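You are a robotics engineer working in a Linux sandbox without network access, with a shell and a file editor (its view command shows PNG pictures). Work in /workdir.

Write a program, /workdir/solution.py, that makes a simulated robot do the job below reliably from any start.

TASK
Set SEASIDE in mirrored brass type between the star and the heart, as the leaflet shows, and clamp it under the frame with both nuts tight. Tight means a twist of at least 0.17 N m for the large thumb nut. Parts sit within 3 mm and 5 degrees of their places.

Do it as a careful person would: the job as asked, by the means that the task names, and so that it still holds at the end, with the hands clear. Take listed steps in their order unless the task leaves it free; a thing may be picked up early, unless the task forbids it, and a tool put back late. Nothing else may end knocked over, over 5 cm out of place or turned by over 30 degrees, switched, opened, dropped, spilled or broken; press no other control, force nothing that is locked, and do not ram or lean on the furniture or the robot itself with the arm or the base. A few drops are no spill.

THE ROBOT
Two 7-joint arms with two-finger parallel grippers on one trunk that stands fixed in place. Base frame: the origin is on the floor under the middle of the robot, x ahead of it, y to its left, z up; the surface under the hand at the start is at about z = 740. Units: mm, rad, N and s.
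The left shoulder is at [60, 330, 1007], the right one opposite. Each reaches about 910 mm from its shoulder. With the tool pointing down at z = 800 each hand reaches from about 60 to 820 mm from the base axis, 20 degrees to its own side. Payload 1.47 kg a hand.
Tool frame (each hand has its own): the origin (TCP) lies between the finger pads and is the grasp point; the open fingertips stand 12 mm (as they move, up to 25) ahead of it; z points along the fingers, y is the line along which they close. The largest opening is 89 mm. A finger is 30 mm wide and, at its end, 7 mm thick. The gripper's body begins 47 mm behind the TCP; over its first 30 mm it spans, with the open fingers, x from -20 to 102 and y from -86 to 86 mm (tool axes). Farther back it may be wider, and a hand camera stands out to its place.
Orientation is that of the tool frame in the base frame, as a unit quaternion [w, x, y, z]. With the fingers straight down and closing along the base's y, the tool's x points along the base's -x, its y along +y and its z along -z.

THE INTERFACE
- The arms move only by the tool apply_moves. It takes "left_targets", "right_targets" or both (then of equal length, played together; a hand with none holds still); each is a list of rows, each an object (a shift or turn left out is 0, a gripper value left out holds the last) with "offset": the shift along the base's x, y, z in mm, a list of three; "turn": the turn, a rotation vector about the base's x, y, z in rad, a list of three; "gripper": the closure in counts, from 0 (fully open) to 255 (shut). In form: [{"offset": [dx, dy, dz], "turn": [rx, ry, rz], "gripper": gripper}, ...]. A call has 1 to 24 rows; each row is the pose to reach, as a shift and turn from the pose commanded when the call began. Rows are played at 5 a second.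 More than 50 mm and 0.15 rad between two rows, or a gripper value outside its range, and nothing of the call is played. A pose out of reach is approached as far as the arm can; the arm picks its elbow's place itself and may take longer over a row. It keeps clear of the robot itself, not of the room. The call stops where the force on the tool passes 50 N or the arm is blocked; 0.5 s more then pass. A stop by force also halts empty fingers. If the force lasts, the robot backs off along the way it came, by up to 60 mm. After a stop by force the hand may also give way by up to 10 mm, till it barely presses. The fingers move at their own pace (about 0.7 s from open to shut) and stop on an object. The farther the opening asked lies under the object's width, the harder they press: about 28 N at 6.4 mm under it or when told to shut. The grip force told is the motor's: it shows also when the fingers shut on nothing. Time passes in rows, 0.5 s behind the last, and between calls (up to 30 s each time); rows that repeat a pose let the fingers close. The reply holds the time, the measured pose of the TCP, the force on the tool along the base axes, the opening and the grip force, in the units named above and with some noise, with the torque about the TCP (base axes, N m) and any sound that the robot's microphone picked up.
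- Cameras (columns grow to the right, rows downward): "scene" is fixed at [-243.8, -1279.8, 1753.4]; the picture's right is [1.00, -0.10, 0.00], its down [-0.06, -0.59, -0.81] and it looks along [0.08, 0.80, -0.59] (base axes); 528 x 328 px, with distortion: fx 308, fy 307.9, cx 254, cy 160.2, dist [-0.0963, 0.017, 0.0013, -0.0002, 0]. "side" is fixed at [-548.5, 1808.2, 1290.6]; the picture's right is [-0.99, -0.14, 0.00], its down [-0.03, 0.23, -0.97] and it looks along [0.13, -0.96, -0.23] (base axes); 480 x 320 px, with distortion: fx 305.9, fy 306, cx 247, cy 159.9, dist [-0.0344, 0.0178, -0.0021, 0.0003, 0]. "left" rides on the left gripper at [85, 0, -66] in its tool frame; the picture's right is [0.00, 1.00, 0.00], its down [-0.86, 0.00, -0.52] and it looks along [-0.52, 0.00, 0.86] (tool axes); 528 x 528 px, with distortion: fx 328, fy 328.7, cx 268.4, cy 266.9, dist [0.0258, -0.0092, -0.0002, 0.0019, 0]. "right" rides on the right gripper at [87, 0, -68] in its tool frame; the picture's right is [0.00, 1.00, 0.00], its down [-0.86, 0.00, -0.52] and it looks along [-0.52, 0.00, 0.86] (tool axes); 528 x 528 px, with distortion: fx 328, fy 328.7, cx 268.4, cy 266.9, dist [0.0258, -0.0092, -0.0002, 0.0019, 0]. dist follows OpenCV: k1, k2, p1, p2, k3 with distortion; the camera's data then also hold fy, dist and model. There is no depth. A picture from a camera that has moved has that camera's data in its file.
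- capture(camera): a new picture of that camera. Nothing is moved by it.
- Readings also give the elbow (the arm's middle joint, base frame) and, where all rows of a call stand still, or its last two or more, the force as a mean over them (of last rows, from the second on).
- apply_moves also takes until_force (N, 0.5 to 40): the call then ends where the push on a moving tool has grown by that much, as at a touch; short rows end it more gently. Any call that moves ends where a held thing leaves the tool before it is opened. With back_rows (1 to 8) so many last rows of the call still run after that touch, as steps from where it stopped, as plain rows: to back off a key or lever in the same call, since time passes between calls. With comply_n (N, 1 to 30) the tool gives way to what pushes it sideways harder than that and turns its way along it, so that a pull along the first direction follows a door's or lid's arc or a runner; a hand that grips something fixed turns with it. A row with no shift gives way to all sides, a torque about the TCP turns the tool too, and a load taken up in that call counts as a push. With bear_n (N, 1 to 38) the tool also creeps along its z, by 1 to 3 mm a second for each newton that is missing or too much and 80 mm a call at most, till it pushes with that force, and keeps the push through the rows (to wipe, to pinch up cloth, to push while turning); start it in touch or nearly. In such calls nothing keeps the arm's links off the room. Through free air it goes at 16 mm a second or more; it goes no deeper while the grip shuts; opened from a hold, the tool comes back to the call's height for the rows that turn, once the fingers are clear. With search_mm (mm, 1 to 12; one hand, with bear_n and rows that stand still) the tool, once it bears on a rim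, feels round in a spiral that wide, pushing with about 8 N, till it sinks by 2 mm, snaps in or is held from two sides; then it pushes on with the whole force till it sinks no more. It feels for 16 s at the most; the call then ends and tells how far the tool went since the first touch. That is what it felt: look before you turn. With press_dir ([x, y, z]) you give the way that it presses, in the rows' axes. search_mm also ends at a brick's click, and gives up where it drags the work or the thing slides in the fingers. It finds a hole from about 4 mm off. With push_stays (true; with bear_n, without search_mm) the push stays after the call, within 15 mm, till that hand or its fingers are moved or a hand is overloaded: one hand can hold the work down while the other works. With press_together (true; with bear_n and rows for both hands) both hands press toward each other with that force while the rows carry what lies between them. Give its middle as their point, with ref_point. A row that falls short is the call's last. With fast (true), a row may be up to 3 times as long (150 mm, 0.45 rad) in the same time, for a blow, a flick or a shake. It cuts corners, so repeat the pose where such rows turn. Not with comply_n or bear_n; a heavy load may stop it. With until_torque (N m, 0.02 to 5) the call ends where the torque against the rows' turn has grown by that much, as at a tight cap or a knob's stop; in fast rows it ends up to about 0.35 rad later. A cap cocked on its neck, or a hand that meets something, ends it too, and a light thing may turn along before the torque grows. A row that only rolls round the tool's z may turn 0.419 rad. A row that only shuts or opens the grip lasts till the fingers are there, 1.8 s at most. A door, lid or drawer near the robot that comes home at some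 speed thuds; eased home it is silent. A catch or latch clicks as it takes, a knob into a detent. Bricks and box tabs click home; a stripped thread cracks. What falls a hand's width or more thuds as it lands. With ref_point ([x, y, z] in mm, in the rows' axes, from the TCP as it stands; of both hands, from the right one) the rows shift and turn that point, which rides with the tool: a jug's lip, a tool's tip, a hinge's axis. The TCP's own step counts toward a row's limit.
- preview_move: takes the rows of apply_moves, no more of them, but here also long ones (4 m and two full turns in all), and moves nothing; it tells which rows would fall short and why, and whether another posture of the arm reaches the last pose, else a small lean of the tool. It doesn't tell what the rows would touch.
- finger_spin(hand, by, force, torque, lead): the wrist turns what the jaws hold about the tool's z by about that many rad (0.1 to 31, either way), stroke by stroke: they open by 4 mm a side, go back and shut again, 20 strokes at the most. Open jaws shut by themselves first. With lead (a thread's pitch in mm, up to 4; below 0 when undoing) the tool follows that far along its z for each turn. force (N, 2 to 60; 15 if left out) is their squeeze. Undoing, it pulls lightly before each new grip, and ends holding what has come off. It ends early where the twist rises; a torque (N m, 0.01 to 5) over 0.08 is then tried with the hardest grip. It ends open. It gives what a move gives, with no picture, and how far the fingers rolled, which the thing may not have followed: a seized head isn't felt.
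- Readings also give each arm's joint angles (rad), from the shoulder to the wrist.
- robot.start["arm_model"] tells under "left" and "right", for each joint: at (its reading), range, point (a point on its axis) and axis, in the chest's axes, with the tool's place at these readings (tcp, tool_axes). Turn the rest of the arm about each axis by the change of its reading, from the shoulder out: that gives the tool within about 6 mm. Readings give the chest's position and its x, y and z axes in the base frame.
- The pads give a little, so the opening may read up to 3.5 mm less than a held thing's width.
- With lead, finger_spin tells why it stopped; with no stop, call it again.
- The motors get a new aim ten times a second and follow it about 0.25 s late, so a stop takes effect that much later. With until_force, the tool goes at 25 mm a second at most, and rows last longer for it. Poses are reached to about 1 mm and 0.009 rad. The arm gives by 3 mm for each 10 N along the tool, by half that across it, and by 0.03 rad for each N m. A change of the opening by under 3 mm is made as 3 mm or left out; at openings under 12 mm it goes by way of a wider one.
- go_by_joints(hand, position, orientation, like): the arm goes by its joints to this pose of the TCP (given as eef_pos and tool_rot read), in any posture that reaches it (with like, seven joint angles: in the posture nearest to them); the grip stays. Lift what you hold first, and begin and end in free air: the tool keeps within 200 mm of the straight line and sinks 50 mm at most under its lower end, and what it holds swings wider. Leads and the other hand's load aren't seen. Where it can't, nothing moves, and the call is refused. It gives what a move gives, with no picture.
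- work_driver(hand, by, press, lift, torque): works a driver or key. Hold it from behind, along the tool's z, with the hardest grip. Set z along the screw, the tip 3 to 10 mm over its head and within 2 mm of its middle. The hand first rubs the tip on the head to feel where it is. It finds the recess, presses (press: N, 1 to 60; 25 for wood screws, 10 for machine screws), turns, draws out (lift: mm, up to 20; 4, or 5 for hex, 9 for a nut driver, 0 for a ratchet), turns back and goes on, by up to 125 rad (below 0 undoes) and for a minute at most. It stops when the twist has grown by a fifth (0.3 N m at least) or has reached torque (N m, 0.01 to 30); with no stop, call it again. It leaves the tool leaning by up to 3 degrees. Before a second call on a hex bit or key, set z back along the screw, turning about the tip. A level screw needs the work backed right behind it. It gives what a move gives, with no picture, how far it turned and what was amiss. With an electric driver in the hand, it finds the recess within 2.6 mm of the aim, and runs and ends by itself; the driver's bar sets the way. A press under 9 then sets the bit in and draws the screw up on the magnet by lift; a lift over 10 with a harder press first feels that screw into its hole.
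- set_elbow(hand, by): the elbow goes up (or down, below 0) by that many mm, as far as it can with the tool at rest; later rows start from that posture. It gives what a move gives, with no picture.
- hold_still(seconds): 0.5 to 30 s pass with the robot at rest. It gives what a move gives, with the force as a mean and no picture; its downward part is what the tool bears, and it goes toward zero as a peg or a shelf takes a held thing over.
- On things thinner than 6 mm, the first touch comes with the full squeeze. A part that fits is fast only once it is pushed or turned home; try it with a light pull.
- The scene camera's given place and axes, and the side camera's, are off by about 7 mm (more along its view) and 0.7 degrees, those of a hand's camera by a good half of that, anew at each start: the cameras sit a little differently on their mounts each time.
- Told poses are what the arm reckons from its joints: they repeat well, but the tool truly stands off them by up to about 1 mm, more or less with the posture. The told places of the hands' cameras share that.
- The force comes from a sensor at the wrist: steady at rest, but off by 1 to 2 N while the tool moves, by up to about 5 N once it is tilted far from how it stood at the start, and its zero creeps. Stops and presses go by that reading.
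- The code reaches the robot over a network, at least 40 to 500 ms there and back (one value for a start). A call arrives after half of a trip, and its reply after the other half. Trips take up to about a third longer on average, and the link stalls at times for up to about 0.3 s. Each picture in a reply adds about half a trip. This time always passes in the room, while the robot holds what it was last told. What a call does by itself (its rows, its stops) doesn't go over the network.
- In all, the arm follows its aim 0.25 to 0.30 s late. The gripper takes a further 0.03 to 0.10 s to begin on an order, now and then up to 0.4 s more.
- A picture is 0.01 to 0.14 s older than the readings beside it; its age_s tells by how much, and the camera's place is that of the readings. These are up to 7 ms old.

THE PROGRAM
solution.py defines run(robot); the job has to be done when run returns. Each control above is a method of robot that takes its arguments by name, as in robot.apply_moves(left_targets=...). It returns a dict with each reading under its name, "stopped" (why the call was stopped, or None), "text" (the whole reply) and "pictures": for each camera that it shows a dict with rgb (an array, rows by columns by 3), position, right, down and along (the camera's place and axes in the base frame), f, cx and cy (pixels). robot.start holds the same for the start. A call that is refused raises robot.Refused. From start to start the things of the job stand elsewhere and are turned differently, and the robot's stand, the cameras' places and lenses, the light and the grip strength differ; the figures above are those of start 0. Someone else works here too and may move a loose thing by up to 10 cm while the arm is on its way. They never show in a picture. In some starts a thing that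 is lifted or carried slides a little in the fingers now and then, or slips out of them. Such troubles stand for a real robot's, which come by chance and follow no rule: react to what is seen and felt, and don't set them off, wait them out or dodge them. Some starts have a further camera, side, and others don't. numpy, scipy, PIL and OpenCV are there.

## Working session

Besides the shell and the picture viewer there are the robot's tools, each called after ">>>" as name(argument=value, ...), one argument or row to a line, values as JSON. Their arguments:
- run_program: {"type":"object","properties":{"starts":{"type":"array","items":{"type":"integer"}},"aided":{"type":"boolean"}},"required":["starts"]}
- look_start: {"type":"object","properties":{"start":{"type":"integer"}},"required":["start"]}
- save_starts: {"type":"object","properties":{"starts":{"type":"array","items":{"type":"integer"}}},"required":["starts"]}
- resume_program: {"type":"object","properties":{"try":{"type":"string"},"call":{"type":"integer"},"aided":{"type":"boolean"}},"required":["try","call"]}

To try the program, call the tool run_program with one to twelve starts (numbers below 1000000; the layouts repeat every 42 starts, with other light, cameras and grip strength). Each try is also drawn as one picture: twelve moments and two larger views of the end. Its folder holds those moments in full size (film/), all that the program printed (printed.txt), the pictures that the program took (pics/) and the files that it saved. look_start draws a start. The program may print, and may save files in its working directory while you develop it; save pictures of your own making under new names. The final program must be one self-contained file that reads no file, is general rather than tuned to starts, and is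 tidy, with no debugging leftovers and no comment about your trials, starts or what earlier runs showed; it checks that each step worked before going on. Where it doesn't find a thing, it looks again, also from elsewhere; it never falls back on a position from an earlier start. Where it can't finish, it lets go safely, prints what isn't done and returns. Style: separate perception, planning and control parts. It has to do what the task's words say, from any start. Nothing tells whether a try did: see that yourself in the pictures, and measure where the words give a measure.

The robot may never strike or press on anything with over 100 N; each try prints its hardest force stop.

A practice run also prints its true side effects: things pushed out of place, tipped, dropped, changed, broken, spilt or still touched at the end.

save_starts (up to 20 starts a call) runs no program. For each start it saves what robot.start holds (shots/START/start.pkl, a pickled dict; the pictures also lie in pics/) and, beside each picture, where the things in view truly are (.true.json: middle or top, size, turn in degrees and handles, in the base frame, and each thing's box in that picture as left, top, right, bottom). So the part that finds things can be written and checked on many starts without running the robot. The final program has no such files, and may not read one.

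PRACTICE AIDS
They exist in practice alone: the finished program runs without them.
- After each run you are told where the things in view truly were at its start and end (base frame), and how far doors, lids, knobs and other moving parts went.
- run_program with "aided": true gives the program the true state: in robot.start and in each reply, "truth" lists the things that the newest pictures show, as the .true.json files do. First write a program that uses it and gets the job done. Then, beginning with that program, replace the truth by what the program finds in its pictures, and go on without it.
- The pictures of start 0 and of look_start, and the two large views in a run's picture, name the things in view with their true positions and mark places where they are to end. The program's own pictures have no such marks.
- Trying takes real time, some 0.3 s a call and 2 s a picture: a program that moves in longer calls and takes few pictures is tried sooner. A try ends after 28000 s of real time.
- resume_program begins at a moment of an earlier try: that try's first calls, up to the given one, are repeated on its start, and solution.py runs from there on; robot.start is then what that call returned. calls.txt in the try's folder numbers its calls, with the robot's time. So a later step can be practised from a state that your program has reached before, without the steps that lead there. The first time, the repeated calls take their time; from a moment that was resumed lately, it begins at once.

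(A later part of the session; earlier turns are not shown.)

```bash
cd /workdir/dev; cat src/e_*.py src/f_*.py
```

```text
# ======================================================================================
# Perception: holder, frame and nuts
# ======================================================================================

def within(points, length, width):
    return (np.abs(points[..., 0]) <= length / 2) & (np.abs(points[..., 1]) <= width / 2)


def find_bar(view, likeness, z, size, window):
    """The level pose at which a bar of this size best fills what is like it, and how well."""
    step = 2.5
    points, values, _ = top_view(view, likeness.astype(np.float32), z, step)
    best = (-1.0, None)
    for yaw in radians(np.arange(0, 180, 3)):
        local = placed(turn(z=-yaw), sheet(size[0] + 40, size[0] + 40, step))
        inside = within(local, *size) & ~within(local, *window)
        around = within(local, size[0] + 32, size[1] + 32) & ~within(local, size[0] + 10, size[1] + 10)
        kernel = (inside / inside.sum() - around / around.sum()).astype(np.float32) / 2
        _, score, _, (column, row) = cv2.minMaxLoc(
            cv2.filter2D(values, -1, kernel, borderType=cv2.BORDER_CONSTANT))
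        if score > best[0]:
            best = (score, level(*points[row, column], yaw))
    return best


def outline(view, pose, sides):
    """The edges that bound a part in this view.

    Each side is (axis, half length, profile); its profile lists corners as (offset, height).
    """
    camera = placed(inv(pose), view.pose[:3, 3])
    segments = []
    for axis, half, profile in sides:
        out, along = np.eye(3)[axis], np.eye(3)[1 - axis]
        for sign in (-1, 1):
            offset, z = max(profile, key=lambda c: (c[0] - sign * camera[axis]) / (camera[2] - c[1]))
            middle = sign * offset * out + (0, 0, z)
            segments.append((middle - half * along, middle + half * along, sign * out))
    edges = Edges.of(segments, 1.5)
    margins = [view.shows(placed(pose, edges.points + side * edges.lighter)) for side in (-1.5, 1.5)]
    return edges.only(margins[0] & margins[1])


def fit_part(view, image, pose, sides, spread, reach):
    """Refines a part's pose on its outline.  Gives the pose, and the edge points that were found."""
    for reaches in ((reach, reach / 2 + 1), (2.5, 2)):
        edges = outline(view, pose, sides)
        if len(edges.points) < 30:
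            return pose, 0.0, edges
        values, found = edges.fit(view, image, lambda v: inv(pose @ nudge(v * spread)) @ view.pose, 6, reaches)
        pose = pose @ nudge(values * spread)
    return pose, found.mean(), edges.only(found)


def ends_seen(edges):
    """How many of a bar's two ends are among these edge points."""
    across = np.abs(edges.lighter[:, 0]) > 0.5
    return sum(np.sum(across & (end * edges.points[:, 0] > 0)) >= 6 for end in (-1, 1))


# The holder's polished flanks mirror the table, so its grey ends at their upper edges.
HOLDER_SIDES = [(1, 119, [(26, POCKET_Z), (18, RIM_Z)]),
                (0, 16, [(126, POCKET_Z), (124, RIM_Z)])]
FRAME_SIDES = [(1, 118, [(22, 0), (22, FRAME_HEIGHT)]),
               (0, 16, [(125, 0), (125, FRAME_HEIGHT)]),
               (0, 7, [(-FRAME_WINDOW[0] / 2, 0), (-FRAME_WINDOW[0] / 2, FRAME_HEIGHT)])]


def greyness(view):
    """One on grey things, minus one on the wooden table and on brass."""
    return np.clip((view.camera.wood_warmth - 0.05 - view.warmth) / 0.025, -1, 1)


def is_brass(view):
    """Where the picture is yellower than wood.  Brass looks paler where it gleams."""
    excess = cv2.blur(view.yellowness, (3, 3)) - view.camera.wood_yellowness
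    return (excess > np.interp(view.rgb[..., 1], (160, 210), (0.07, 0.03))) & (view.grey > 30)


def floor_under(view, pose, radius):
    """The height of what a thing stands on, by the colour round it: a grey board or the table."""
    points = placed(at_height(pose, BOARD_Z), ring(radius, 1).points)
    grey = view.sample(greyness(view).astype(np.float32), points[None])[0] > 0
    return BOARD_Z if grey[view.shows(points)].sum() > 0.35 * view.shows(points).sum() else TABLE_Z


def moved_to_floor(view, pose, height, floor_z):
    """The pose, moved along the line of sight to its top till it stands on that floor."""
    eye, top = view.pose[:3, 3], placed(pose, (0, 0, height))
    return shift(*(top - eye) * (floor_z - pose[2, 3]) / (top[2] - eye[2])) @ pose


def standing_types(view):
    """The types that stand on a board or on the table."""
    types = []
    for found in find_types(view, BOARD_Z):
        floor_z = floor_under(view, found.pose, 23)
        types.append(fit_glyph(view, found.glyph, moved_to_floor(view, found.pose, TYPE_HEIGHT, floor_z)))
    return types


def fit_holder(view, pose, reach=6):
    """As fit_part.  The holder's place along its length stays as it is unless an end is seen."""
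    image = view.rgb[..., 0] - view.rgb[..., 2]
    fitted, share, edges = fit_part(view, image, pose, HOLDER_SIDES, (5, 5, 0, 0, 0, 0.03), reach)
    if not ends_seen(edges):
        fitted = fitted @ shift(x=(inv(fitted) @ pose)[0, 3])
    return fitted, share, edges


def find_holder(view):
    score, pose = find_bar(view, greyness(view), TABLE_Z + POCKET_Z, HOLDER_SIZE, window=(192, 30))
    if score < 0.72:
        return None
    pose, share, edges = fit_holder(view, pose @ shift(z=-POCKET_Z))
    return pose if share > 0.55 and ends_seen(edges) >= (1 if score > 0.88 else 2) else None


def pocket_edges(view, holder, empty):
    """The pockets' rim near the camera, and where the empty pockets' dark walls meet their floors and tops."""
    eye = placed(inv(holder), view.pose[:3, 3])[0]
    half = len(ROW) * POCKET_PITCH / 2 - 2
    edges = Edges.of([((-half, side * 14.3, RIM_Z), (half, side * 14.3, RIM_Z), (0, side, 0)) for side in (-1, 1)], 2)
    for place in empty:
        for side in (-1, 1):
            for offset, z, lighter in ((9.4, POCKET_Z, -side), (10.15, RIM_Z - 0.3, side)):
                x = pocket(np.eye(4), place)[0, 3] + side * offset
                if side * (x - eye) > 3:
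                    edges += Edges.of([((x, -10, z), (x, 10, z), (lighter, 0, 0))], 1)
    return edges.only((np.abs(edges.points[:, 0] - eye) < 60) & view.shows(placed(holder, edges.points)))


def fit_pockets(view, holder, empty):
    """Refines the holder's pose on a close view of its pockets; None if they aren't there.

    The gap beside a type looks much like a pocket's wall, so a fit near the given pose is preferred.
    """
    def merit(x, y):
        return edges.contrast(view, view.grey, inv(holder @ shift(x, y)) @ view.pose) - 0.016 * min(abs(x), 2.5)

    spread = np.array([2, 2, 0, 0, 0, 0.02])
    edges = pocket_edges(view, holder, empty)
    if len(edges.points) < 30:
        return None
    offsets = sorted(np.arange(-7, 7.1, 0.5), key=abs)
    has_walls = np.any(edges.lighter[:, 0])
    steps = [(x, y) for x in (offsets if has_walls else [0]) for y in offsets]
    holder = holder @ shift(*max(steps, key=lambda step: merit(*step)))
    edges = pocket_edges(view, holder, empty)
    values, found = edges.fit(view, np.log(view.grey + 10),
                              lambda v: inv(holder @ nudge(v * spread)) @ view.pose, 6, (2, 1.5, 1.5))
    note('pockets', holder @ nudge(values * spread), found.mean())
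    return holder @ nudge(values * spread) if found.mean() > 0.6 else None


def shows_label(view, holder):
    """Whether the red FRONT label is seen on this side of the holder."""
    flank = holder @ shift(0, -HOLDER_SIZE[1] / 2, POCKET_Z / 2) @ turn(x=pi / 2)
    points = placed(flank, sheet(80, 30, 1.0))
    red, green, blue = np.moveaxis(view.sample(view.rgb, points), -1, 0)
    label = (red > 1.35 * green) & (red - green > 2 * (green - blue)) & view.shows(points)
    return label.sum() > 150 and placed(inv(flank), view.pose[:3, 3])[2] > 0


def fit_held_frame(view, pose):
    """As fit_part, for a close view of the frame's long sides.  Its place along its length stays as it is."""
    edges = outline(view, pose, FRAME_SIDES[:1])
    pose = edges.clearest(view, [pose @ shift(z=z) for z in np.arange(-8, 8.1)])
    return fit_part(view, view.grey, pose, FRAME_SIDES[:1], (0, 1, 5, 0.01, 0.04, 0.01), 12)


def fit_lengthwise(view, frame):
    """Moves a held frame along its length to fit the near end of its window, which needs a plain ground behind it."""
    ends = outline(view, frame, FRAME_SIDES[2:])
    edges = ends.only(ends.points[:, 0] * placed(inv(frame), view.pose[:3, 3])[0] > 0)
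    frame = edges.clearest(view, [frame @ shift(x) for x in np.arange(-10, 10.1, 0.25)])
    (x,), _ = edges.fit(view, view.grey, lambda v: inv(frame @ shift(*v)) @ view.pose, 1, (3, 2))
    return frame @ shift(x)


def frame_sits(view, seat):
    """Whether a close view shows the frame down at its seat, with both of its ends."""
    frame, share, _ = fit_held_frame(view, seat)
    ends = placed(inv(seat) @ frame, [(-STUD_X, 0, 0), (STUD_X, 0, 0)])
    note('ends', ends, share)
    return share > 0.5 and ends[:, 2].max() < 7


def find_frame(view):
    """The frame, as well as its shadow lets it be made out.

    It is taken to lie level on its rests unless another pose, as after a fall, fits clearly better.
    """
    surround = cv2.morphologyEx(cv2.blur(view.grey, (5, 5)), cv2.MORPH_CLOSE, np.ones((121, 121), np.uint8))
    darkness = np.clip((0.55 - view.grey / (surround + 1)) / 0.1, -1, 1)
    score, pose = find_bar(view, darkness, BOARD_Z + 12, FRAME_SIZE, FRAME_WINDOW)
    if score < 0.5:
        return None
    image = np.log(view.grey + 5)
    fallen = flat = fit_part(view, image, pose @ shift(z=-FRAME_HEIGHT), FRAME_SIDES, (5, 5, 2, 0, 0, 0.03), 6)
    for reach in (8, 4, 4):
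        fallen = fit_part(view, image, fallen[0], FRAME_SIDES, (5, 5, 5, 0.1, 0.1, 0.05), reach)
    has_fallen = fallen[1] > max(0.9, flat[1] + 0.12) and ends_seen(fallen[2]) == 2
    pose, share, edges = fallen if has_fallen and view.pixel_size(pose[:3, 3]) < 1.35 else flat
    whole = view.shows(placed(pose, box(FRAME_SIZE[0] + 12, FRAME_SIZE[1], 0, FRAME_HEIGHT))).all()
    note('frame', pose, score, flat[1], fallen[1], ends_seen(edges), whole)
    return pose if whole and score + share > 1.2 and ends_seen(edges) == 2 else None


def ring(radius, lighter):
    angle = np.linspace(0, 2 * pi, 36, endpoint=False)
    out = np.c_[np.cos(angle), np.sin(angle), np.zeros(36)]
    return Edges(radius * out, out[:, [1, 0, 2]] * (-1, 1, 0), lighter * out)


def fit_nut(view, pose, spread=(2, 2, 0)):
    """Refines a nut's place on its bore and the rim of its top; None if they aren't there."""
    top = pose @ shift(z=NUT_HEIGHT)
    colour = np.median(view.sample(view.rgb, placed(top, ring(8, 1).points)[None])[0], 0)
    unlike = np.minimum(norm(view.rgb - colour, axis=-1), 0.45 * norm(colour)).astype(np.float32)
    edges = ring(NUT_BORE / 2, -1) + ring(NUT_WIDTH / 2, 1)
    reach = 1.5 / view.pixel_size(top[:3, 3]) + 1
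    values, found = edges.fit(view, unlike, lambda v: inv(top @ shift(*v * spread)) @ view.pose, 3, (reach, 2, 2))
    return pose @ shift(*values * spread) if found.mean() > 0.55 else None


def has_flat_top(view, nut):
    """Whether the nut's top is plain.  One that stands on its head shows the shaded side of its shank."""
    rings = np.array([ring(radius, 1).points for radius in np.arange(5.5, 10.1, 0.5)])
    face = view.sample(view.rgb[..., 1], placed(nut @ shift(z=NUT_HEIGHT), rings)) + 1
    return np.percentile(face.min(0) / np.median(face, 0), 15) > 0.87


def shows_nut(view, pose):
    """Whether the bright top of a nut is seen at about this pose on the dark frame."""
    face = placed(pose @ shift(z=NUT_HEIGHT), ring(8, 1).points)
    return np.mean(view.sample(view.rgb[..., 0], face[None]) > 120) > 0.8


def nut_rise(view, pose):
    """How far above this pose a nut stands, by where a slanting view shows its dark bore."""
    def darkness(rise):
        bore, face = (view.sample(view.grey, placed(pose @ shift(z=NUT_HEIGHT + rise), ring(radius, 1).points)[None])
                      for radius in (NUT_BORE / 2 - 0.7, NUT_BORE / 2 + 0.7))
        return face.mean() - bore.mean()
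    return max(np.arange(-3, 9, 0.25), key=darkness)


def find_nuts(view, floor_z):
    """The nuts that stand at this height: brass discs with a dark bore."""
    step = 1.0
    points, red, shown = top_view(view, view.rgb[..., 0], floor_z + NUT_HEIGHT, step)
    radius = norm(sheet(24, 24, step), axis=-1)

    def mean_over(image, chosen):
        return cv2.filter2D(image.astype(np.float32), -1, (chosen / chosen.sum()).astype(np.float32))

    face = (radius > 4.5) & (radius < 10.5)
    gleams = view.rgb[..., 1] > 200
    brass = view.sample(np.float32(is_brass(view) | gleams), points) > 0.5
    level_red = mean_over(red, face) + 1
    unevenness = np.sqrt(np.maximum(mean_over(red ** 2, face) - (level_red - 1) ** 2, 0)) / level_red
    score = (1 - mean_over(red, radius < 2.1) / level_red - 2 * unevenness) * (mean_over(brass & shown, face) > 0.9)
    peaks = (score > 0.12) & (score == cv2.dilate(score, np.ones((21, 21), np.uint8)))
    nuts = [fit_nut(view, shift(*point) @ shift(z=-NUT_HEIGHT)) for point in points[peaks]]
    return [nut for nut in nuts if nut is not None and has_flat_top(view, nut)]


def standing_nuts(view):
    """The nuts that stand on a board or on the table."""
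    return [moved_to_floor(view, nut, NUT_HEIGHT, floor_under(view, nut, 22)) for nut in find_nuts(view, BOARD_Z)]


def find_strays(view, known, z):
    """The places, at this height, of patches of brass of a part's size outside the known pieces."""
    unknown = is_brass(view) & ~cv2.dilate(np.uint8(view.silhouette(known)), np.ones((7, 7))).astype(bool)
    points, patches, shown = top_view(view, np.float32(unknown), z, 1.0)
    patches = cv2.morphologyEx(np.uint8(patches > 0.5), cv2.MORPH_CLOSE, np.ones((5, 5)))
    count, labels = cv2.connectedComponents(cv2.morphologyEx(patches, cv2.MORPH_OPEN, np.ones((5, 5))))
    plain = cv2.erode(np.uint8(shown & (view.pixel_size(points) < 1.25)), np.ones((7, 7))) > 0
    places = []
    for patch in (labels == label for label in range(1, count)):
        _, sides, _ = cv2.minAreaRect(np.float32(points[patch][:, :2]))
        if patch.sum() > 130 and max(sides) < min(42, 3 * min(sides)) and plain[patch].all():
            places.append(points[patch].mean(0))
    return places


def fit_resting(views, shape, point):
    """How a part rests on the table near this point: the level pose under it, and its tilt toward that pose's x."""
    darks = [view.grey < 0.3 * np.median(view.grey[:300]) for view in views]
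    solids = [is_brass(view) | dark for view, dark in zip(views, darks)]
    weights = [view.clear * np.where(view.rgb[..., 1] > 238, 0.2, 1) for view in views]     # a gleam tells little

    def misfit(rest, under):
        pose = under @ shape.resting(*rest)
        count = 0
        for view, solid, dark, weight in zip(views, solids, darks, weights):
            wrong = 2 * (view.silhouette([placed(pose, piece) for piece in shape.pieces]) ^ solid).view(np.uint8)
            if shape.dark_face is not None:
                faces_camera = placed(inv(pose), view.pose[:3, 3])[2] > shape.dark_face[0, 2]
                wrong += view.silhouette([placed(pose, shape.dark_face)] * int(faces_camera)) ^ dark
            count += np.vdot(wrong, weight)
        return count

    def refined(rest, under):
        for step in (3, 3, 1.5, 1.5, 0.7, 0.7):
            for move in np.diag([step, step, 0, 0.05 * step])[[0, 1, 3]]:
                under = min((under @ level(*sign * move) for sign in (0, -1, 1)), key=lambda u: misfit(rest, u))
        return rest, under

    turns = [level(*point[:2], TABLE_Z, yaw) for yaw in radians(np.arange(0, 360, 20))]
    fits = [refined(rest, under) for rest in shape.rests for under in sorted(turns, key=lambda u: misfit(rest, u))[:3]]
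    (tilt, _), under = min(fits, key=lambda fit: misfit(*fit))
    note('resting', np.degrees(tilt), under, [int(misfit(*fit) - misfit((tilt, _), under)) for fit in fits])
    return under, tilt


# ======================================================================================
# Perception: what is known of the table
# ======================================================================================

def types_in_pockets(types, holder, slack):
    """For each place seen to hold its type the right way round, how far that is from the pocket's middle."""
    offsets = {}
    for found in types:
        period = pi if found.glyph in HALF_TURN_GLYPHS else 2 * pi
        for place, glyph in enumerate(ROW):
            offset = inv(pocket(holder, place)) @ found.pose
            if glyph == found.glyph and norm(offset[:2, 3]) < slack and abs(wrap(yaw_of(offset), period)) < radians(5):
                offsets[place] = offset[:2, 3]
    return offsets


def align_to_row(view, holder, offsets):
    """The holder's pose as its types tell it.  Those seen from straight above count most."""
    places = np.array(list(offsets))
    along, across = np.array(list(offsets.values())).T
    points = np.array([pocket(np.eye(4), place)[:3, 3] for place in places])
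    sizes = view.pixel_size(placed(holder, points + (0, 0, TYPE_HEIGHT)))
    weights = (sizes.min() / sizes) ** 2
    slope = 0.0
    if np.ptp(places) >= 4:
        slope = np.polyfit(points[:, 0], across, 1, w=weights)[0]
    return holder @ level(np.average(along, weights=weights ** 6),
                          np.average(across - slope * points[:, 0], weights=weights), 0, slope)


class Bench:
    """The places of the parts, as last seen."""

    def __init__(self):
        self.holder = None
        self.frame = None
        self.types = []     # the loose ones
        self.nuts = []
        self.filled = 0     # how many types are set
        self.framed = False
        self.screwed = set()    # the ends of the holder that have their nut
        self.failed_grips = []
        self.area = None    # least and greatest x and y of the part of the table that the job takes up
        self.gap = None     # the y of the gap between the board of the types and that of the frame

    def loose_parts(self):
        return [*self.nuts, *(t.pose for t in self.types)]

    def note_area(self):
        places = np.array([(WORK_X - 80, 0), *(pose[:2, 3] for pose in [self.frame, *self.loose_parts()])])
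        self.area = places.min(0), places.max(0)
        self.gap = (np.mean([t.pose[1, 3] for t in self.types]) + self.frame[1, 3]) / 2

    def in_area(self, point, margin):
        low, high = self.area
        return np.all((point[:2] > low - margin) & (point[:2] < high + margin))

    def on_holder(self, pose):
        return self.holder is not None and within(placed(inv(self.holder), pose[:3, 3]), *np.add(HOLDER_SIZE, 10))

    def by_holder(self, frame):
        """Whether the frame lies so near to the holder that it may rest on it."""
        corners = placed(inv(self.holder) @ frame, sheet(*FRAME_SIZE, 11))
        return within(corners, *np.add(HOLDER_SIZE, 16)).any()

    def is_loose(self, view, pose, height):
        """Whether a part, seen as if it stood at this pose, can't just as well stand on the holder."""
        raised = moved_to_floor(view, pose, height, TABLE_Z + NUT_SEAT_Z)
        return not self.on_holder(pose) and not self.on_holder(raised)

    @staticmethod
    def is_stale(view, pose, seen):
        """Whether this view shows a place well enough to replace what was known of it."""
        points = placed(pose, sheet(36, 36, 18) + (0, 0, TYPE_FACE_Z))
        plain = view.shows(points).all() and view.pixel_size(pose[:3, 3]) < 1.0
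        return plain or any(apart(pose, other) < 15 for other in seen)

    def note_types(self, view):
        seen = [t for t in standing_types(view) if self.is_loose(view, t.pose, TYPE_HEIGHT)]
        self.types = seen + [t for t in self.types if not self.is_stale(view, t.pose, [s.pose for s in seen])]

    def note_nuts(self, view):
        seen = [nut for nut in standing_nuts(view) if self.is_loose(view, nut, NUT_HEIGHT)]
        self.nuts = seen + [nut for nut in self.nuts if not self.is_stale(view, nut, seen)]

    def note_row(self, view, filled):
        """Refines the holder's pose, taking it to hold that many types.

        Gives the places whose types are seen to sit right, or None if the holder isn't where it was.
        """
        types = find_types(view, self.holder[2, 3] + POCKET_Z)
        offsets = types_in_pockets(types, self.holder, 8)
        middle = np.median(list(offsets.values()) or [(0, 0)], 0)
        offsets = {place: offset for place, offset in offsets.items() if norm(offset - middle) < 2.2}
        holder = align_to_row(view, self.holder, offsets) if offsets else self.holder
        if filled < len(ROW):
            holder = fit_pockets(view, holder, range(filled, len(ROW)))
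            if holder is None:
                return None
            offsets = types_in_pockets(types, holder, 3)
        elif not offsets:
            return None
        note('row', *(f'{place}:{x:.1f},{y:.1f}' for place, (x, y) in offsets.items()))
        self.holder = holder
        return set(offsets)

    def forget(self, pose):
        self.types = [t for t in self.types if apart(t.pose, pose) > 1]
        self.nuts = [nut for nut in self.nuts if apart(nut, pose) > 1]

    def brass_parts(self):
        """Each as its pose and its shape."""
        return [*((t.pose, TYPE_SHAPE) for t in self.types),
                *((nut, NUT_SHAPE) for nut in self.nuts),
                *((pocket(self.holder, place), TYPE_SHAPE) for place in range(self.filled)),
                *((self.holder @ shift(end * STUD_X, 0, NUT_SEAT_Z + rise), NUT_SHAPE)
                  for end in self.screwed for rise in (0, THREAD_TURNS * THREAD_PITCH))]

    def strays(self, view):
        """The places of brass parts that neither stand free nor sit where they belong."""
        known = [placed(pose, piece) for pose, shape in self.brass_parts() for piece in shape.pieces]
        low, high = (find_strays(view, known, TABLE_Z + z) for z in (15, STUD_Z))
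        places = [p for p in high if self.on_holder(shift(*p))]
        places += [p for p in low if self.in_area(p, 100) and all(norm(p[:2] - q[:2]) > 35 for q in places)]
        note('strays', places)
        return places

    def obstacles(self):
        """Each as its pose and its length, width and height."""
        pieces = [(pose, piece) for pose, shape in self.brass_parts() for piece in shape.pieces]
        pieces += [(self.holder, box(*HOLDER_SIZE, 0, POCKET_Z)), (self.holder, box(*RIM_SIZE, 0, RIM_Z))]
        pieces += [(self.holder @ shift(end * STUD_X), cylinder(NUT_BORE, 0, STUD_Z)) for end in (-1, 1)]
        if self.framed:
            pieces.append((self.holder, box(*FRAME_SIZE, 0, NUT_SEAT_Z)))
        return [(pose, piece.max(0) * (2, 2, 1)) for pose, piece in pieces]
```

```bash
cd /workdir/dev; cat src/g_*.py src/h_*.py
```

```text
# ======================================================================================
# Planning
# ======================================================================================

SAFE_Z = 857.0          # TCP height from which the empty hand may travel by its joints
CARRY_Z = 790.0         # height of the underside of a carried part
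LONGEST_STRETCH = 643.0     # from shoulder to wrist
LOOK_RAY = np.array([-np.sin(0.15), 0, np.cos(0.15)])   # tool axes; clear of the fingers
FINGER_WIDTH = 32.0
FINGER_THICKNESS = 9.0
HAND_CORNERS = [(104, -30, -47), (104, 30, -47), (115, 0, -67), (0, -86, -47), (0, 86, -47)]


class Kinematics:
    """Tells whether, and with which joint angles, an arm reaches a pose with its elbow up."""

    def __init__(self, start, side):
        model = start['arm_model'][side]
        chest = np.array(start['chest position'])
        self.sign = 1 if side == 'left' else -1
        self.rest = np.array(model['at'])
        self.limits = np.array(model['range']).T + [[0.08], [-0.08]]
        self.points = np.array(model['point']) + chest
        self.axes = np.array(model['axis']) / norm(model['axis'], axis=1, keepdims=True)
        self.tool = shift(*(model['tcp'] + chest))
        self.tool[:3, :3] = Rotation.from_matrix(np.array(model['tool_axes']).T).as_matrix()
        self.shoulder = self.points[1]

    def bearing(self, pose):
        return np.arctan2(*(pose[:3, 3] - self.shoulder)[1::-1])

    def roll(self, pose):
        """About the angle of the last joint."""
        return wrap(self.sign * (yaw_of(pose @ DOWN) - self.bearing(pose)) - pi)

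    def forward(self, angles):
        moved, points, axes = np.eye(4), [], []
        for point, axis, angle in zip(self.points, self.axes, angles - self.rest):
            points.append(placed(moved, point))
            axes.append(moved[:3, :3] @ axis)
            moved = moved @ shift(*point) @ turn(*axis * angle) @ shift(*-point)
        return moved @ self.tool, np.array(points), np.array(axes)

    def solve(self, pose):
        """Joint angles for this pose, or None."""
        angles = np.array([-self.sign * self.bearing(pose), 0.3, 0, 1.3, 0, 1.0, self.roll(pose)])
        for _ in range(40):
            reached, points, axes = self.forward(angles)
            error = np.r_[pose[:3, 3] - reached[:3, 3], 300 * turn_between(reached, pose)]
            if norm(error) < 0.5:
                in_range = np.all((angles > self.limits[0]) & (angles < self.limits[1]))
                return angles if in_range and norm(points[5] - self.shoulder) < LONGEST_STRETCH else None
            jacobian = np.vstack([np.cross(axes, reached[:3, 3] - points).T, 300 * axes.T])
            jacobian[:, 2] = 0
            step = jacobian.T @ np.linalg.solve(jacobian @ jacobian.T + 25 * np.eye(6), error)
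            angles = angles + step / max(1, np.abs(step).max() / 0.3)
        return None

    def reaches(self, *poses):
        return all(self.solve(pose) is not None for pose in poses)

    def slides(self, start, goal):
        """Whether the wrist stays within its range on a straight way without a turn."""
        rolls = self.roll(start), self.roll(goal)
        return np.abs(rolls).max() < self.limits[1, -1] - 0.1 and np.ptp(rolls) < pi

    def swing(self, start, goal):
        """The turn about the vertical from start to goal that keeps the wrist within its range."""
        direct = wrap(yaw_of(goal) - yaw_of(start))
        if abs(direct) < 0.1:
            return direct
        return self.sign * (self.roll(goal) - self.roll(start)) + self.bearing(goal) - self.bearing(start)


def straight_path(start, goal, swing, step, angle_step):
    """Evenly spaced poses that lead from start to goal, turning by swing about the vertical."""
    way = goal[:3, 3] - start[:3, 3]
    tilt = turn_between(start, turn(z=-swing) @ goal)
    count = int(max(norm(way) / step, (abs(swing) + norm(tilt)) / angle_step)) + 1
    path = []
    for share in np.arange(1, count + 1) / count:
        pose = turn(z=share * swing) @ turn(*share * tilt) @ start
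        pose[:3, 3] = start[:3, 3] + share * way
        path.append(pose)
    return path


def attitude(yaw, lean=0.0):
    """A downward tool, turned about the vertical and leant about the line its fingers close along."""
    return turn(z=yaw) @ turn(y=lean) @ DOWN


def looking_at(point, tool, camera):
    """The tool, shifted at its height till its camera looks nearly straight down on the point."""
    eye = placed(tool, camera.mount[:3, 3])
    ray = tool[:3, :3] @ LOOK_RAY
    seen = eye + ray * (point[2] - eye[2]) / ray[2]
    return shift(*(point - seen)) @ tool


def grip_pose(x, tip_z, yaw, lean, width, cant=0.0):
    """A grip in the part's frame, by the place of the middle of the fingertips and their lowest corner.

    A hand that cants has one finger lower than the other.
    """
    lowest = FINGER_WIDTH / 2 * abs(np.sin(lean)) + (width / 2 + FINGER_THICKNESS) * abs(np.sin(cant))
    return shift(x, 0, tip_z + lowest) @ attitude(yaw, lean) @ turn(x=cant) @ shift(z=-fingertip(width))


def clearance(points, obstacles):
    """Least horizontal distance of the points from those obstacles that reach up to them."""
    least, lowest = np.inf, points[:, 2].min()
    for pose, size in obstacles:
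        if pose[2, 3] + size[2] > lowest - 1.2:
            outside = np.abs((points - pose[:3, 3]) @ pose[:3, :2]) - size[:2] / 2
            least = min(least, norm(np.maximum(outside, 0), axis=-1).min())
    return least


def finger_room(grip, obstacles):
    """How far from the obstacles the fingers stay while they come down and shut."""
    tip = fingertip(grip.width)
    across = np.linspace(grip.width / 2, grip.opening / 2 + FINGER_THICKNESS, 6)
    x, y, z = np.meshgrid(np.linspace(-0.5, 0.5, 11) * FINGER_WIDTH, np.r_[-across, across], (tip, tip - 15))
    return clearance(placed(grip.tool, np.c_[x.ravel(), y.ravel(), z.ravel()]), obstacles)


def overhang(tool, back):
    """How far the hand's body passes a wall that rises from x = back and leans away like the leaflet."""
    corners = placed(tool, HAND_CORNERS)
    return max(0.0, np.max(corners[:, 0] - back - 0.5 * (corners[:, 2] - TABLE_Z)))


@dataclass
class Grip:
    """A way to take a part."""
    part: np.ndarray        # where the part is
    hold: np.ndarray        # the tool in the part's frame
    width: float
    opening: float
    cost: float
    leeway: float = 2.5         # how far short of their height the fingers may meet the floor
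    excess: float = 2.5         # how much wider the part may turn out to be
    goal: np.ndarray = None     # where the part is to go

    @property
    def tool(self):
        return self.part @ self.hold

    @property
    def hover(self):
        return at_height(self.tool, SAFE_Z)

    def viewpoint(self, height, camera):
        """Where the hovering hand's camera looks down on the top of a part of this height."""
        return looking_at(placed(self.part, (0, 0, height)), self.hover, camera)


def best_grip(grips, arm, bench, goals):
    """The cheapest grip that has room and is within reach, also at one of the part's goals; or None."""
    kinematics = arm.kinematics
    obstacles = bench.obstacles()
    rated = []
    for grip in grips:
        room = finger_room(grip, [other for other in obstacles if 1e-6 < apart(other[0], grip.part) < 200])
        if room < 1.5:
            continue
        detour = min(2.0, 0.05 * apart(arm.aim, grip.tool)) + min(2.0, norm(turn_between(arm.aim, grip.tool)))
        failures = sum(are_near(grip.tool, tool, 6, 0.1) for tool in bench.failed_grips)
        cost = grip.cost + 2 * max(0, 6 - room) + overhang(grip.tool, bench.area[1][0] + 55) + detour + 20 * failures
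        rated += [(cost + 2 * abs(kinematics.swing(grip.tool, goal @ grip.hold)), replace(grip, goal=goal))
                  for goal in goals]
    for cost, grip in sorted(rated, key=lambda pair: pair[0]):
        if kinematics.reaches(grip.hover, grip.tool, grip.goal @ grip.hold):
            return replace(grip, cost=cost)
    return None


def setting_grips(found):
    """Grips that set a type beside its neighbour: the fingers stand out toward the empty pockets."""
    flips = (0, pi) if found.glyph in HALF_TURN_GLYPHS else (0,)
    return [Grip(found.pose @ turn(z=flip), grip_pose(7 + 0.2 * abs(lean), 10, yaw, radians(lean), TYPE_BODY),
                 TYPE_BODY, opening, 2 * abs(lean) + 30 - opening)
            for flip in flips for yaw in (0, pi) for lean in (0, -4, 4, -8, 8) for opening in (30, 25)]


def fetching_grips(found):
    """Grips that only bring a type to where it is easier to take."""
    return [Grip(found.pose, turn(z=yaw) @ grip_pose(x, 9, 0, radians(lean), TYPE_BODY),
                 TYPE_BODY, opening, abs(lean) + abs(x) + 30 - opening)
            for yaw in np.arange(4) * pi / 2 for x in (0, -8, 8, -14, 14)
            for lean in (0, -7, 7, -14, 14, -21, 21, -28, 28) for opening in (30, 24)]


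def holder_grips(holder):
    return [Grip(holder, grip_pose(x, 3.5, yaw, radians(lean), HOLDER_SIZE[1]), HOLDER_SIZE[1], 72,
                 2 * abs(lean) + 0.3 * abs(x))
            for yaw in (0, pi) for x in (0, -25, 25, -50, 50, -75, 75) for lean in (0, -7, 7, -14, 14)]


def frame_grips(frame):
    """Grips a little off the frame's middle, so that the camera sees an end of its window."""
    width = FRAME_SIZE[1]
    tilts = [(lean, 0) for lean in (0, -5, 5, -10, 10)] + [(0, cant) for cant in (-3, 3, -6, 6, -10, 10)]
    return [Grip(frame @ turn(z=flip), grip_pose(-x, tip_z, 0, radians(lean), width, radians(cant)), width, opening,
                 3 * abs(lean) + 5 * abs(cant) + 0.3 * abs(x - 15) + 5 * (tip_z + 5) + 0.5 * (74 - opening),
                 leeway=4 - tip_z)
            for flip in (0, pi) for x in (15, 28, 41) for tip_z in (-5, 1)
            for lean, cant in tilts for opening in (74, 60)]


HOOK_OPENING = 30


def hooking_way(holder, frame, kinematics):
    """The tool's first and last pose to draw a frame off the holder, by one finger in its window."""
    offset = placed(inv(level(*frame[:2, 3], 0, yaw_of(frame))), holder[:3, 3])[1]
    away = level(*frame[:2, 3], TABLE_Z, yaw_of(frame) + (pi if offset > 0 else 0))
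    ways = [[away @ shift(y=finger + HOOK_OPENING / 2) @ grip_pose(0, 2.5, yaw, 0, HOOK_OPENING)
             for finger in (8, max(30, 84 - abs(offset)))] for yaw in (0, pi)]
    return min(ways, key=lambda way: abs(kinematics.roll(way[0])))


# A nut is held by the top of its head alone, so that the turning fingers pass over the types.
NUT_HOLD = grip_pose(0, NUT_HEIGHT - 7, 0, 0, NUT_WIDTH)
NUT_OPENING = 37


def nut_grips(nut):
    return [Grip(nut @ turn(z=yaw), NUT_HOLD, NUT_WIDTH, NUT_OPENING, 0)
            for yaw in radians(np.arange(0, 360, 30))]


def grabbing_grips(point, floor_z):
    """Grips on a part that lies there in any way, as low as the things under it allow."""
    heights = [floor_z, *(TABLE_Z + z - 1.5 for z in (POCKET_Z, RIM_Z, NUT_SEAT_Z, POCKET_Z + TYPE_HEIGHT, STUD_Z))]
    return [Grip(level(*point[:2], z, yaw), grip_pose(x, 3, 0, radians(lean), 16), 16, opening,
                 2 * (z - floor_z) + abs(x) + abs(lean) + 0.5 * (50 - opening), leeway=12, excess=22)
            for z in heights for yaw in radians(np.arange(0, 360, 30))
            for x, lean in ((0, 0), (-9, 0), (9, 0), (-15, 0), (15, 0), (0, -18)) for opening in (50, 40)]


STEEPEST_LEAN = radians(75)


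def righting_grips(under, tilt, shape):
    """Grips that have the camera on the side of a lying part's top, so that the hand can lean far over."""
    x = 7 if tilt > radians(150) else 12.5
    return [Grip(under @ turn(z=yaw), grip_pose(x, 2, pi, 0, shape.width), shape.width, shape.width + 16,
                 100 * abs(yaw), excess=9) for yaw in (0, -0.12, 0.12, -0.24, 0.24)]


def likeliest_offset(misses, play):
    """Where to try next for a hole with this much play, after these tries have missed it."""
    spots = play * sheet(10, 10, 0.33).reshape(-1, 3)
    chance = (1 + (norm(spots, axis=1) / play) ** 2) ** -2
    for miss in misses:
        chance[np.abs(spots - miss)[:, :2].max(1) < play] *= 0.1
    goes_in = np.abs(spots[:, None] - spots).max(-1) < 0.8 * play
    return spots[np.argmax(goes_in @ chance)]


def free_spot(bench, arm):
    """A place on the bare table, on the arm's side of the holder, to put a small part down.

    It is turned so that the hand has room and reach to lean toward its -x.
    """
    sign = arm.kinematics.sign
    spots = [level(WORK_X - 50, sign * y, TABLE_Z, sign * radians(-120)) for y in (195, 255, 315)]

    def room(spot):
        under_hand = placed(spot, sheet(180, 60, 10).reshape(-1, 3) - (60, 0, 0))
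        return min(20, clearance(under_hand, bench.obstacles()))

    return max(spots, key=room)


# ======================================================================================
# Control
# ======================================================================================

class Setback(Exception):
    """A step went wrong; another attempt may put it right."""


class Arm:
    """One arm with its gripper and its camera."""

    def __init__(self, robot, side):
        self.robot = robot
        self.side = side
        self.reply = robot.start
        self.kinematics = Kinematics(robot.start, side)
        self.camera = Camera(robot.start['pictures'][side], self.pose)
        self.aim = self.pose    # the commanded pose, from which rows are counted
        self.load = None        # the grip by which a part is being carried
        self.focus = self.pose  # where the hand last held a part, or was about to

    @property
    def pose(self):
        w, x, y, z = self.reply[f'{self.side}_tool_rot']
        pose = shift(*self.reply[f'{self.side}_eef_pos'])
        pose[:3, :3] = Rotation.from_quat([x, y, z, w]).as_matrix()
        return pose

    @property
    def opening(self):
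        return self.reply[f'{self.side}_gripper_width']

    def call(self, control, **arguments):
        """Runs a control of the robot and gives the reason why it stopped, if any."""
        try:
            self.reply = getattr(self.robot, control)(**arguments)
        except self.robot.Refused as refusal:
            raise Setback(f'{control} was refused: {refusal}') from refusal
        if self.load:
            self.focus = self.pose
            if self.opening < self.load.width / 2:
                self.load, self.aim = None, self.pose
                raise Setback(f'a part slipped out of the {self.side} hand')
        return self.reply['stopped']

    def rows(self, rows, **options):
        return self.call('apply_moves', **{f'{self.side}_targets': rows}, **options)

    def look(self):
        self.call('hold_still', seconds=0.5)
        picture = self.robot.capture(camera=self.side)['pictures'][self.side]
        return View(picture, self.camera, self.pose, self.opening)

    def open(self, opening):
        self.load = None
        if abs(opening - self.opening) > 1:
            self.rows([{'gripper': int(np.clip(round((89.2 - opening) / 0.3525), 0, 255))}])

    def shut_on(self, width, excess=2.5):
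        self.focus = self.pose
        self.rows([{'gripper': 255}])
        if not -4 < self.opening - width < excess:
            raise Setback(f'the {self.side} hand missed its grip')

    def play(self, path, **options):
        """Goes through these poses and gives the reason why it stopped early, if it did."""
        for first in range(0, len(path), 20):
            part = path[first:first + 20]
            stopped = self.rows([{'offset': (pose[:3, 3] - self.aim[:3, 3]).tolist(),
                                  'turn': turn_between(self.aim, pose).tolist()} for pose in part], **options)
            if stopped:
                self.aim = self.pose
                return stopped
            self.aim = part[-1]
        return None

    def move(self, goal, step=35.0, angle_step=0.14):
        """Goes straight to the goal, with or without a load."""
        swing = self.kinematics.swing(self.aim, goal)
        stopped = self.play(straight_path(self.aim, goal, swing, step, angle_step))
        if stopped or norm(self.pose[:3, 3] - goal[:3, 3]) > 8:
            self.aim = self.pose
            raise Setback(f'the {self.side} hand fell short: {stopped or "out of reach"}')

    def rise(self, z):
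        if self.aim[2, 3] < z - 1:
            self.move(at_height(self.aim, z), step=20)

    def reachable(self, poses):
        for pose in poses:
            if self.kinematics.reaches(pose):
                return pose
        raise Setback(f'a place is out of reach of the {self.side} hand')

    def travel(self, goal):
        """Takes the empty hand to a goal at or over the safe height."""
        angles = self.kinematics.solve(goal)
        if angles is None:
            raise Setback(f'a pose is out of reach of the {self.side} hand')
        self.rise(SAFE_Z)
        x, y, z, w = Rotation.from_matrix(goal[:3, :3]).as_quat().tolist()
        stopped = self.call('go_by_joints', hand=self.side, position=goal[:3, 3].tolist(),
                            orientation=[w, x, y, z], like=angles.tolist())
        self.aim = self.pose if stopped else goal
        if stopped:
            raise Setback(f'the {self.side} hand was stopped: {stopped}')

    def lower(self, z, force, slow=10.0, beyond=0.0):
        """Goes straight down to this height or that far beyond, slowly at the end, or till it meets the force.

        Returns how far above the height it ended.
        """
        start = self.aim
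        heights = np.r_[np.arange(z + slow, start[2, 3] - 1, 5.0)[::-1],
                        np.arange(z - beyond, min(z + slow, start[2, 3]) - 0.5, 2.0)[::-1]]
        if self.play([at_height(start, height) for height in heights], until_force=force):
            if apart(self.aim, start) < 2:
                self.aim = at_height(start, self.aim[2, 3])
        return self.pose[2, 3] - z

    def rub(self, goal, force):
        """Goes slowly to over the goal, bearing down on whatever is under the fingers."""
        self.play(straight_path(self.aim, at_height(goal, self.aim[2, 3]), 0, 1.5, 0.1), bear_n=force)
        self.aim = self.pose

    def take(self, grip):
        """Comes down on a part and grips it.  Gives the tool's pose in the part's frame."""
        self.open(grip.opening)
        self.move(grip.hover)
        short = self.lower(grip.tool[2, 3], force=5, slow=grip.leeway + 2)
        if short > grip.leeway:
            raise Setback('the fingers met something on the way down')
        if short > 1.5:
            self.move(shift(z=1.5) @ self.aim)
        self.shut_on(grip.width, grip.excess)
        self.load = grip
        x, _, z = (inv(grip.part) @ self.pose - grip.hold)[:3, 3]
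        return shift(x, 0, z) @ grip.hold

    def put_down(self, tool):
        """Carries the load till the tool is at this pose, lets go and rises."""
        self.rise(max(CARRY_Z + self.load.hold[2, 3], tool[2, 3] + 10))
        self.move(at_height(tool, self.aim[2, 3]))
        self.lower(tool[2, 3], force=4, beyond=2)
        self.open(self.load.opening)
        self.rise(SAFE_Z)

    def let_go(self):
        """Puts back what the hand still carries, and takes the hand up."""
        if self.load:
            self.put_down(self.load.tool)
        elif self.aim[2, 3] < SAFE_Z - 1:
            self.open(min(OPEN, self.opening + 8))
            self.rise(SAFE_Z)

    def insert(self, seat, slack, play, force=5, slow=10.0):
        """Takes the held part over its place and down, and tells whether it came within slack of the seat.

        Where it meets the rim, it is lifted and tried a little to the side.
        """
        self.move(at_height(seat, self.aim[2, 3]))
        misses = []
        while self.lower(seat[2, 3], force, slow, beyond=2) > slack:
            note('miss', self.pose[2, 3] - seat[2, 3], inv(seat) @ self.pose)
            misses.append((inv(seat) @ self.pose)[:3, 3])
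            if len(misses) > 14:
                return False
            z = self.pose[2, 3] + 3
            self.play([at_height(self.aim, z), at_height(seat @ shift(*likeliest_offset(misses, play)), z)])
        note('insert', len(misses), self.pose[2, 3] - seat[2, 3], inv(seat) @ self.pose)
        return True

    def twist(self, angle, step, sink=0.0, **options):
        """Turns the downward tool clockwise on the spot.  Tells whether it was stopped."""
        start = self.aim
        goal = shift(z=-sink) @ start @ turn(z=angle)
        stopped = self.play(straight_path(start, goal, -angle, 50, step), **options)
        if stopped:
            self.aim = shift(*start[:2, 3], self.aim[2, 3]) @ attitude(yaw_of(self.aim @ DOWN))
        return bool(stopped)

    def roll_to(self, roll, z):
        self.twist(self.kinematics.sign * (self.kinematics.roll(self.aim) - roll), 0.4, self.aim[2, 3] - z)

    def stroke(self, *twist, **options):
        """Grips the nut between the fingers, twists and lets go.  Tells whether the twist was stopped."""
        self.shut_on(NUT_WIDTH)
        stopped = self.twist(*twist, **options)
        self.open(NUT_OPENING)
        return stopped
```

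```bash
cd /workdir/dev; sed -n 1,290p src/i_job.py
```

```text
# ======================================================================================
# The job
# ======================================================================================

ATTEMPTS = 7
STROKE_ANGLE = 4.8      # the turn that the wrist gives a nut at one go
FINISHING_STROKES = 3
SNUG_TORQUE = 0.11
TIGHT_TORQUE = 0.175
SETBACKS = (Setback, ValueError, cv2.error)     # the last two come of a picture that nothing can be fitted to


class Job:
    def __init__(self, robot):
        self.arms = self.left, self.right = Arm(robot, 'left'), Arm(robot, 'right')
        self.bench = Bench()
        self.holder_astray = False
        self.retrying = False
        self.steps = [('survey the table', 'survey'),
                      ('bring the holder within reach', 'place_holder'),
                      ('find the front of the holder', 'find_front'),
                      *((f'set type {place + 1} ({glyph})', 'set_type', place) for place, glyph in enumerate(ROW)),
                      ('lay the frame', 'lay_frame'),
                      ('put on the first nut', 'put_nut', -1),
                      ('put on the second nut', 'put_nut', 1),
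                      ('screw down the second nut', 'tighten', 1),
                      ('screw down the first nut', 'tighten', -1),
                      ('tighten the second nut again', 'tighten', 1),
                      ('check the finished work', 'check_work'),
                      ('take the hands away', 'withdraw')]

    # ---- Looking for things ----

    def park(self, arm):
        sign = arm.kinematics.sign
        rest = shift(350, sign * 480, 1000) @ attitude(sign * 0.9)
        if apart(arm.aim, rest) > 10:
            arm.travel(rest)

    def make_room_for(self, arm):
        self.park(self.right if arm is self.left else self.left)

    def scan(self, arm, near, z):
        """Pictures of the arm's side of the table, beginning with those that show the place near."""
        self.make_room_for(arm)
        sign, ahead = arm.kinematics.sign, 0.6 * (z - TABLE_Z) - 50
        first = np.array([np.clip(near[0] - ahead, 280, 540), near[1]])
        spots = [np.array([x, sign * y]) for x in (290, 410, 530, 650) for y in (-130, 0, 130, 260, 390)]
        for x, y in [first, *sorted(spots, key=lambda spot: norm(spot - first))]:
            poses = [shift(x, y, z) @ attitude(sign * yaw, -0.16) for yaw in (0, 0.3, 0.6, 0.9)]
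            reachable = [pose for pose in poses if arm.kinematics.reaches(pose)]
            if reachable:
                arm.travel(reachable[0])
                arm.open(OPEN)
                yield arm.look()

    def search(self, arms, near, z, find, what):
        for arm in arms:
            for view in self.scan(arm, near, z):
                found = find(view)
                if found is not None:
                    return found
        raise Setback(f'{what} is not to be seen')

    def survey(self):
        bench = self.bench
        for arm, y, note_parts in ((self.right, -310, bench.note_nuts), (self.left, 270, bench.note_types)):
            views = []
            for view in self.scan(arm, (640, y), 1030):
                views.append(view)
                if len(views) >= 2 and calibrate(views) > 0.85:
                    break
            else:
                raise Setback(f'the {arm.side} camera does not show the fingers')
            for view in views:
                note_parts(view)
                if arm is self.right and bench.frame is None:
                    bench.frame = find_frame(view)
        self.known_frame()
        self.known_types(ROW[0])
        bench.note_area()
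        note('survey', bench.frame, bench.nuts, len(bench.types))

    def known(self, arm, wanted, what):
        """What is known of the wanted loose parts, after a search if need be."""
        def find(view):
            self.note_parts(view)
            if not wanted() and self.bench.holder is not None:
                self.gather(arm, view)
            return wanted() or None
        return wanted() or self.search([arm], arm.focus[:2, 3], 980, find, what)

    def known_types(self, glyph):
        return self.known(self.left, lambda: [t for t in self.bench.types if t.glyph == glyph], f'the {glyph} type')

    def known_nuts(self):
        return self.known(self.right, lambda: self.bench.nuts, 'a nut')

    def known_frame(self):
        if self.bench.frame is None:
            self.bench.frame = self.search(self.arms[::-1], self.right.focus[:2, 3], 1080, find_frame, 'the frame')
        return self.bench.frame

    def find_holder_again(self):
        last = self.bench.holder
        holder = self.search(self.arms, last[:2, 3], 1020, find_holder, 'the holder')
        self.bench.holder = holder if abs(wrap(yaw_of(holder) - yaw_of(last))) < pi / 2 else holder @ turn(z=pi)

    def read_row(self, view, filled=len(ROW)):
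        seated = self.bench.note_row(view, filled)
        if seated is None:
            self.holder_astray = True
            raise Setback('the holder is not where it was')
        return seated

    def look_at_row(self, arm, place, tool=None):
        """Looks down on this place of the row, from the height and the side of the tool."""
        point = placed(pocket(self.bench.holder, place), (0, 0, TYPE_HEIGHT))
        arm.move(looking_at(point, arm.aim if tool is None else tool, arm.camera))
        return arm.look()

    def go_over_row(self, arm, place):
        self.make_room_for(arm)
        arm.travel(at_height(pocket(self.bench.holder, place), SAFE_Z) @ attitude(0))

    # ---- Taking and carrying ----

    def chosen(self, grips, arm, goals):
        grip = best_grip(grips, arm, self.bench, goals)
        if grip is None:
            raise Setback('no grip has room and is within reach')
        note('chosen', grip.part, grip.hold, grip.opening, grip.cost)
        return grip

    def approach(self, arm, plan, renew, viewpoint):
        """Hovers over a part till a fresh look leaves the planned grip as it was."""
        self.make_room_for(arm)
        last = None
        for _ in range(7):
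            grip = plan()
            if grip is None:
                raise Setback('no grip has room and is within reach')
            note('plan', grip.part, grip.hold, grip.opening, grip.cost)
            if last and are_near(last.tool, grip.tool, 12, 0.2):
                return grip
            arm.focus = grip.tool
            arm.travel(arm.reachable([viewpoint(grip), grip.hover]))
            arm.open(grip.opening)
            renew(arm.look())
            last = grip
        raise Setback('the part does not stay in one place')

    def take(self, arm, grip):
        """Grips the part and gives the tool's pose in the part's frame."""
        try:
            return arm.take(grip)
        except Setback:
            self.bench.failed_grips.append(grip.tool)
            raise

    def lift(self, arm, grip):
        self.bench.forget(grip.part)
        hold = self.take(arm, grip)
        arm.rise(CARRY_Z + hold[2, 3])
        return hold

    def let_go(self):
        for arm in self.arms:
            arm.let_go()

    # ---- Parts that have fallen ----

    def note_parts(self, view):
        self.bench.note_types(view)
        self.bench.note_nuts(view)

    def look_down_on(self, arm, point):
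        """A close picture of this place, and the stray part that it shows there, if any.

        Brass that gleams in the view from above is looked at from the sides.
        """
        sign = arm.kinematics.sign
        above = arm.reachable(looking_at(point, shift(z=SAFE_Z + 20) @ attitude(sign * yaw, lean), arm.camera)
                              for lean in (0, -0.3) for yaw in (0, 0.5, -0.5, 1))
        arm.travel(above)
        arm.open(OPEN)
        for aside in (0, 55, -55):
            arm.move(above @ shift(y=aside))
            view = arm.look()
            self.note_parts(view)
            strays = [stray for stray in self.bench.strays(view) if norm(stray[:2] - point[:2]) < 50]
            if strays or any(apart(part, shift(*point)) < 20 for part in self.bench.loose_parts()):
                break
        return view, min(strays, key=lambda stray: norm(stray - point), default=None)

    def gather(self, arm, view):
        """Takes any stray part that this picture shows to the bare table, and stands it up there."""
        bench = self.bench
        self.note_parts(view)
        for point in bench.strays(view):
            close, point = self.look_down_on(arm, point)
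            if point is None:
                continue
            grips = grabbing_grips(point, floor_under(close, shift(*point), 26))
            grip = self.chosen(grips, arm, [free_spot(bench, arm)])
            arm.travel(grip.hover)
            hold = self.take(arm, grip)
            arm.rise(SAFE_Z)
            arm.put_down(grip.goal @ hold)
            self.stand_up(arm, grip.goal)

    def stand_up(self, arm, spot):
        shape = TYPE_SHAPE if arm is self.left else NUT_SHAPE
        for _ in range(5):
            above, point = self.look_down_on(arm, placed(spot, (0, 0, 15)))
            if point is None:
                return
            arm.move(arm.aim @ shift(x=80))
            under, tilt = fit_resting([above, arm.look()], shape, point)
            if not tilt:
                return
            spot = free_spot(self.bench, arm)
            grip = self.chosen(righting_grips(under, tilt, shape), arm, [spot])
            arm.travel(grip.hover)
            hold = self.take(arm, grip)
            tipped = spot @ shift(z=12) @ turn(y=-min(tilt, STEEPEST_LEAN)) @ shift(z=-12) @ hold
            arm.rise(CARRY_Z + 20)
            arm.move(at_height(spot @ hold, CARRY_Z + 20))
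            arm.move(at_height(tipped, CARRY_Z + 20), angle_step=0.1)
            arm.lower(tipped[2, 3], force=4, slow=14, beyond=4)
            arm.open(grip.opening)
            arm.rise(SAFE_Z)
            arm.move(at_height(spot @ hold, SAFE_Z))
        raise Setback('a fallen part does not stand up')

    def tidy_up(self, arm):
        """After a setback: looks for fallen parts where the hand last held one, and on the holder."""
        for near in (arm.focus, self.bench.holder):
            self.gather(arm, next(self.scan(arm, near[:2, 3], 980)))

    # ---- The holder ----

    def place_holder(self):
        """Slides the holder to where both hands reach all of it from straight above."""
        bench = self.bench
        goals = [level(WORK_X, 0, TABLE_Z, yaw) for yaw in (pi / 2, -pi / 2)]
        bench.holder = self.search(self.arms, (620, bench.gap), 1100, find_holder, 'the holder')
        for _ in range(3):
            if apart(bench.holder, goals[0]) < 40 and abs(wrap(yaw_of(bench.holder) - pi / 2, pi)) < radians(10):
                return
            self.slide_holder(goals)
            self.find_holder_again()
            note('work', bench.holder)
        raise Setback('the holder does not come to the work place')

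    def slide_holder(self, goals):
        """Draws the holder out of the gap between the boards, turns it and slides it to the work place."""
        bench, gap = self.bench, self.bench.gap

        def plan(arm):
            drawn_out = level(WORK_X, gap, TABLE_Z, yaw_of(bench.holder))
            grips = [grip for grip in holder_grips(bench.holder)
                     if arm.kinematics.slides(grip.tool, drawn_out @ grip.hold)]
            return best_grip(grips, arm, bench, goals)

        def renew(view):
            holder, share, _ = fit_holder(view, bench.holder)
            note('holder', holder, share)
            if share < 0.7:
                raise Setback('the holder is not where it was')
            bench.holder = holder

        arm = min(self.arms, key=lambda arm: getattr(plan(arm), 'cost', np.inf))
        grip = self.approach(arm, lambda: plan(arm), renew, lambda grip: grip.hover)
        self.take(arm, grip)
        arm.load = None
        for pose in (level(WORK_X, gap, TABLE_Z, yaw_of(grip.part)), shift(y=gap) @ grip.goal, grip.goal):
            arm.move(pose @ grip.hold, step=12, angle_step=0.06)
        bench.holder = grip.goal
        arm.open(grip.opening)
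        arm.rise(SAFE_Z)

    def find_front(self):
        arm, bench = self.left, self.bench
        self.make_room_for(arm)
        for distance in (50, 100):
            for holder in sorted((bench.holder, bench.holder @ turn(z=pi)), key=lambda pose: -pose[0, 1]):
                arm.travel(holder @ shift(0, -distance, 160) @ attitude(pi / 2, -0.2))
```

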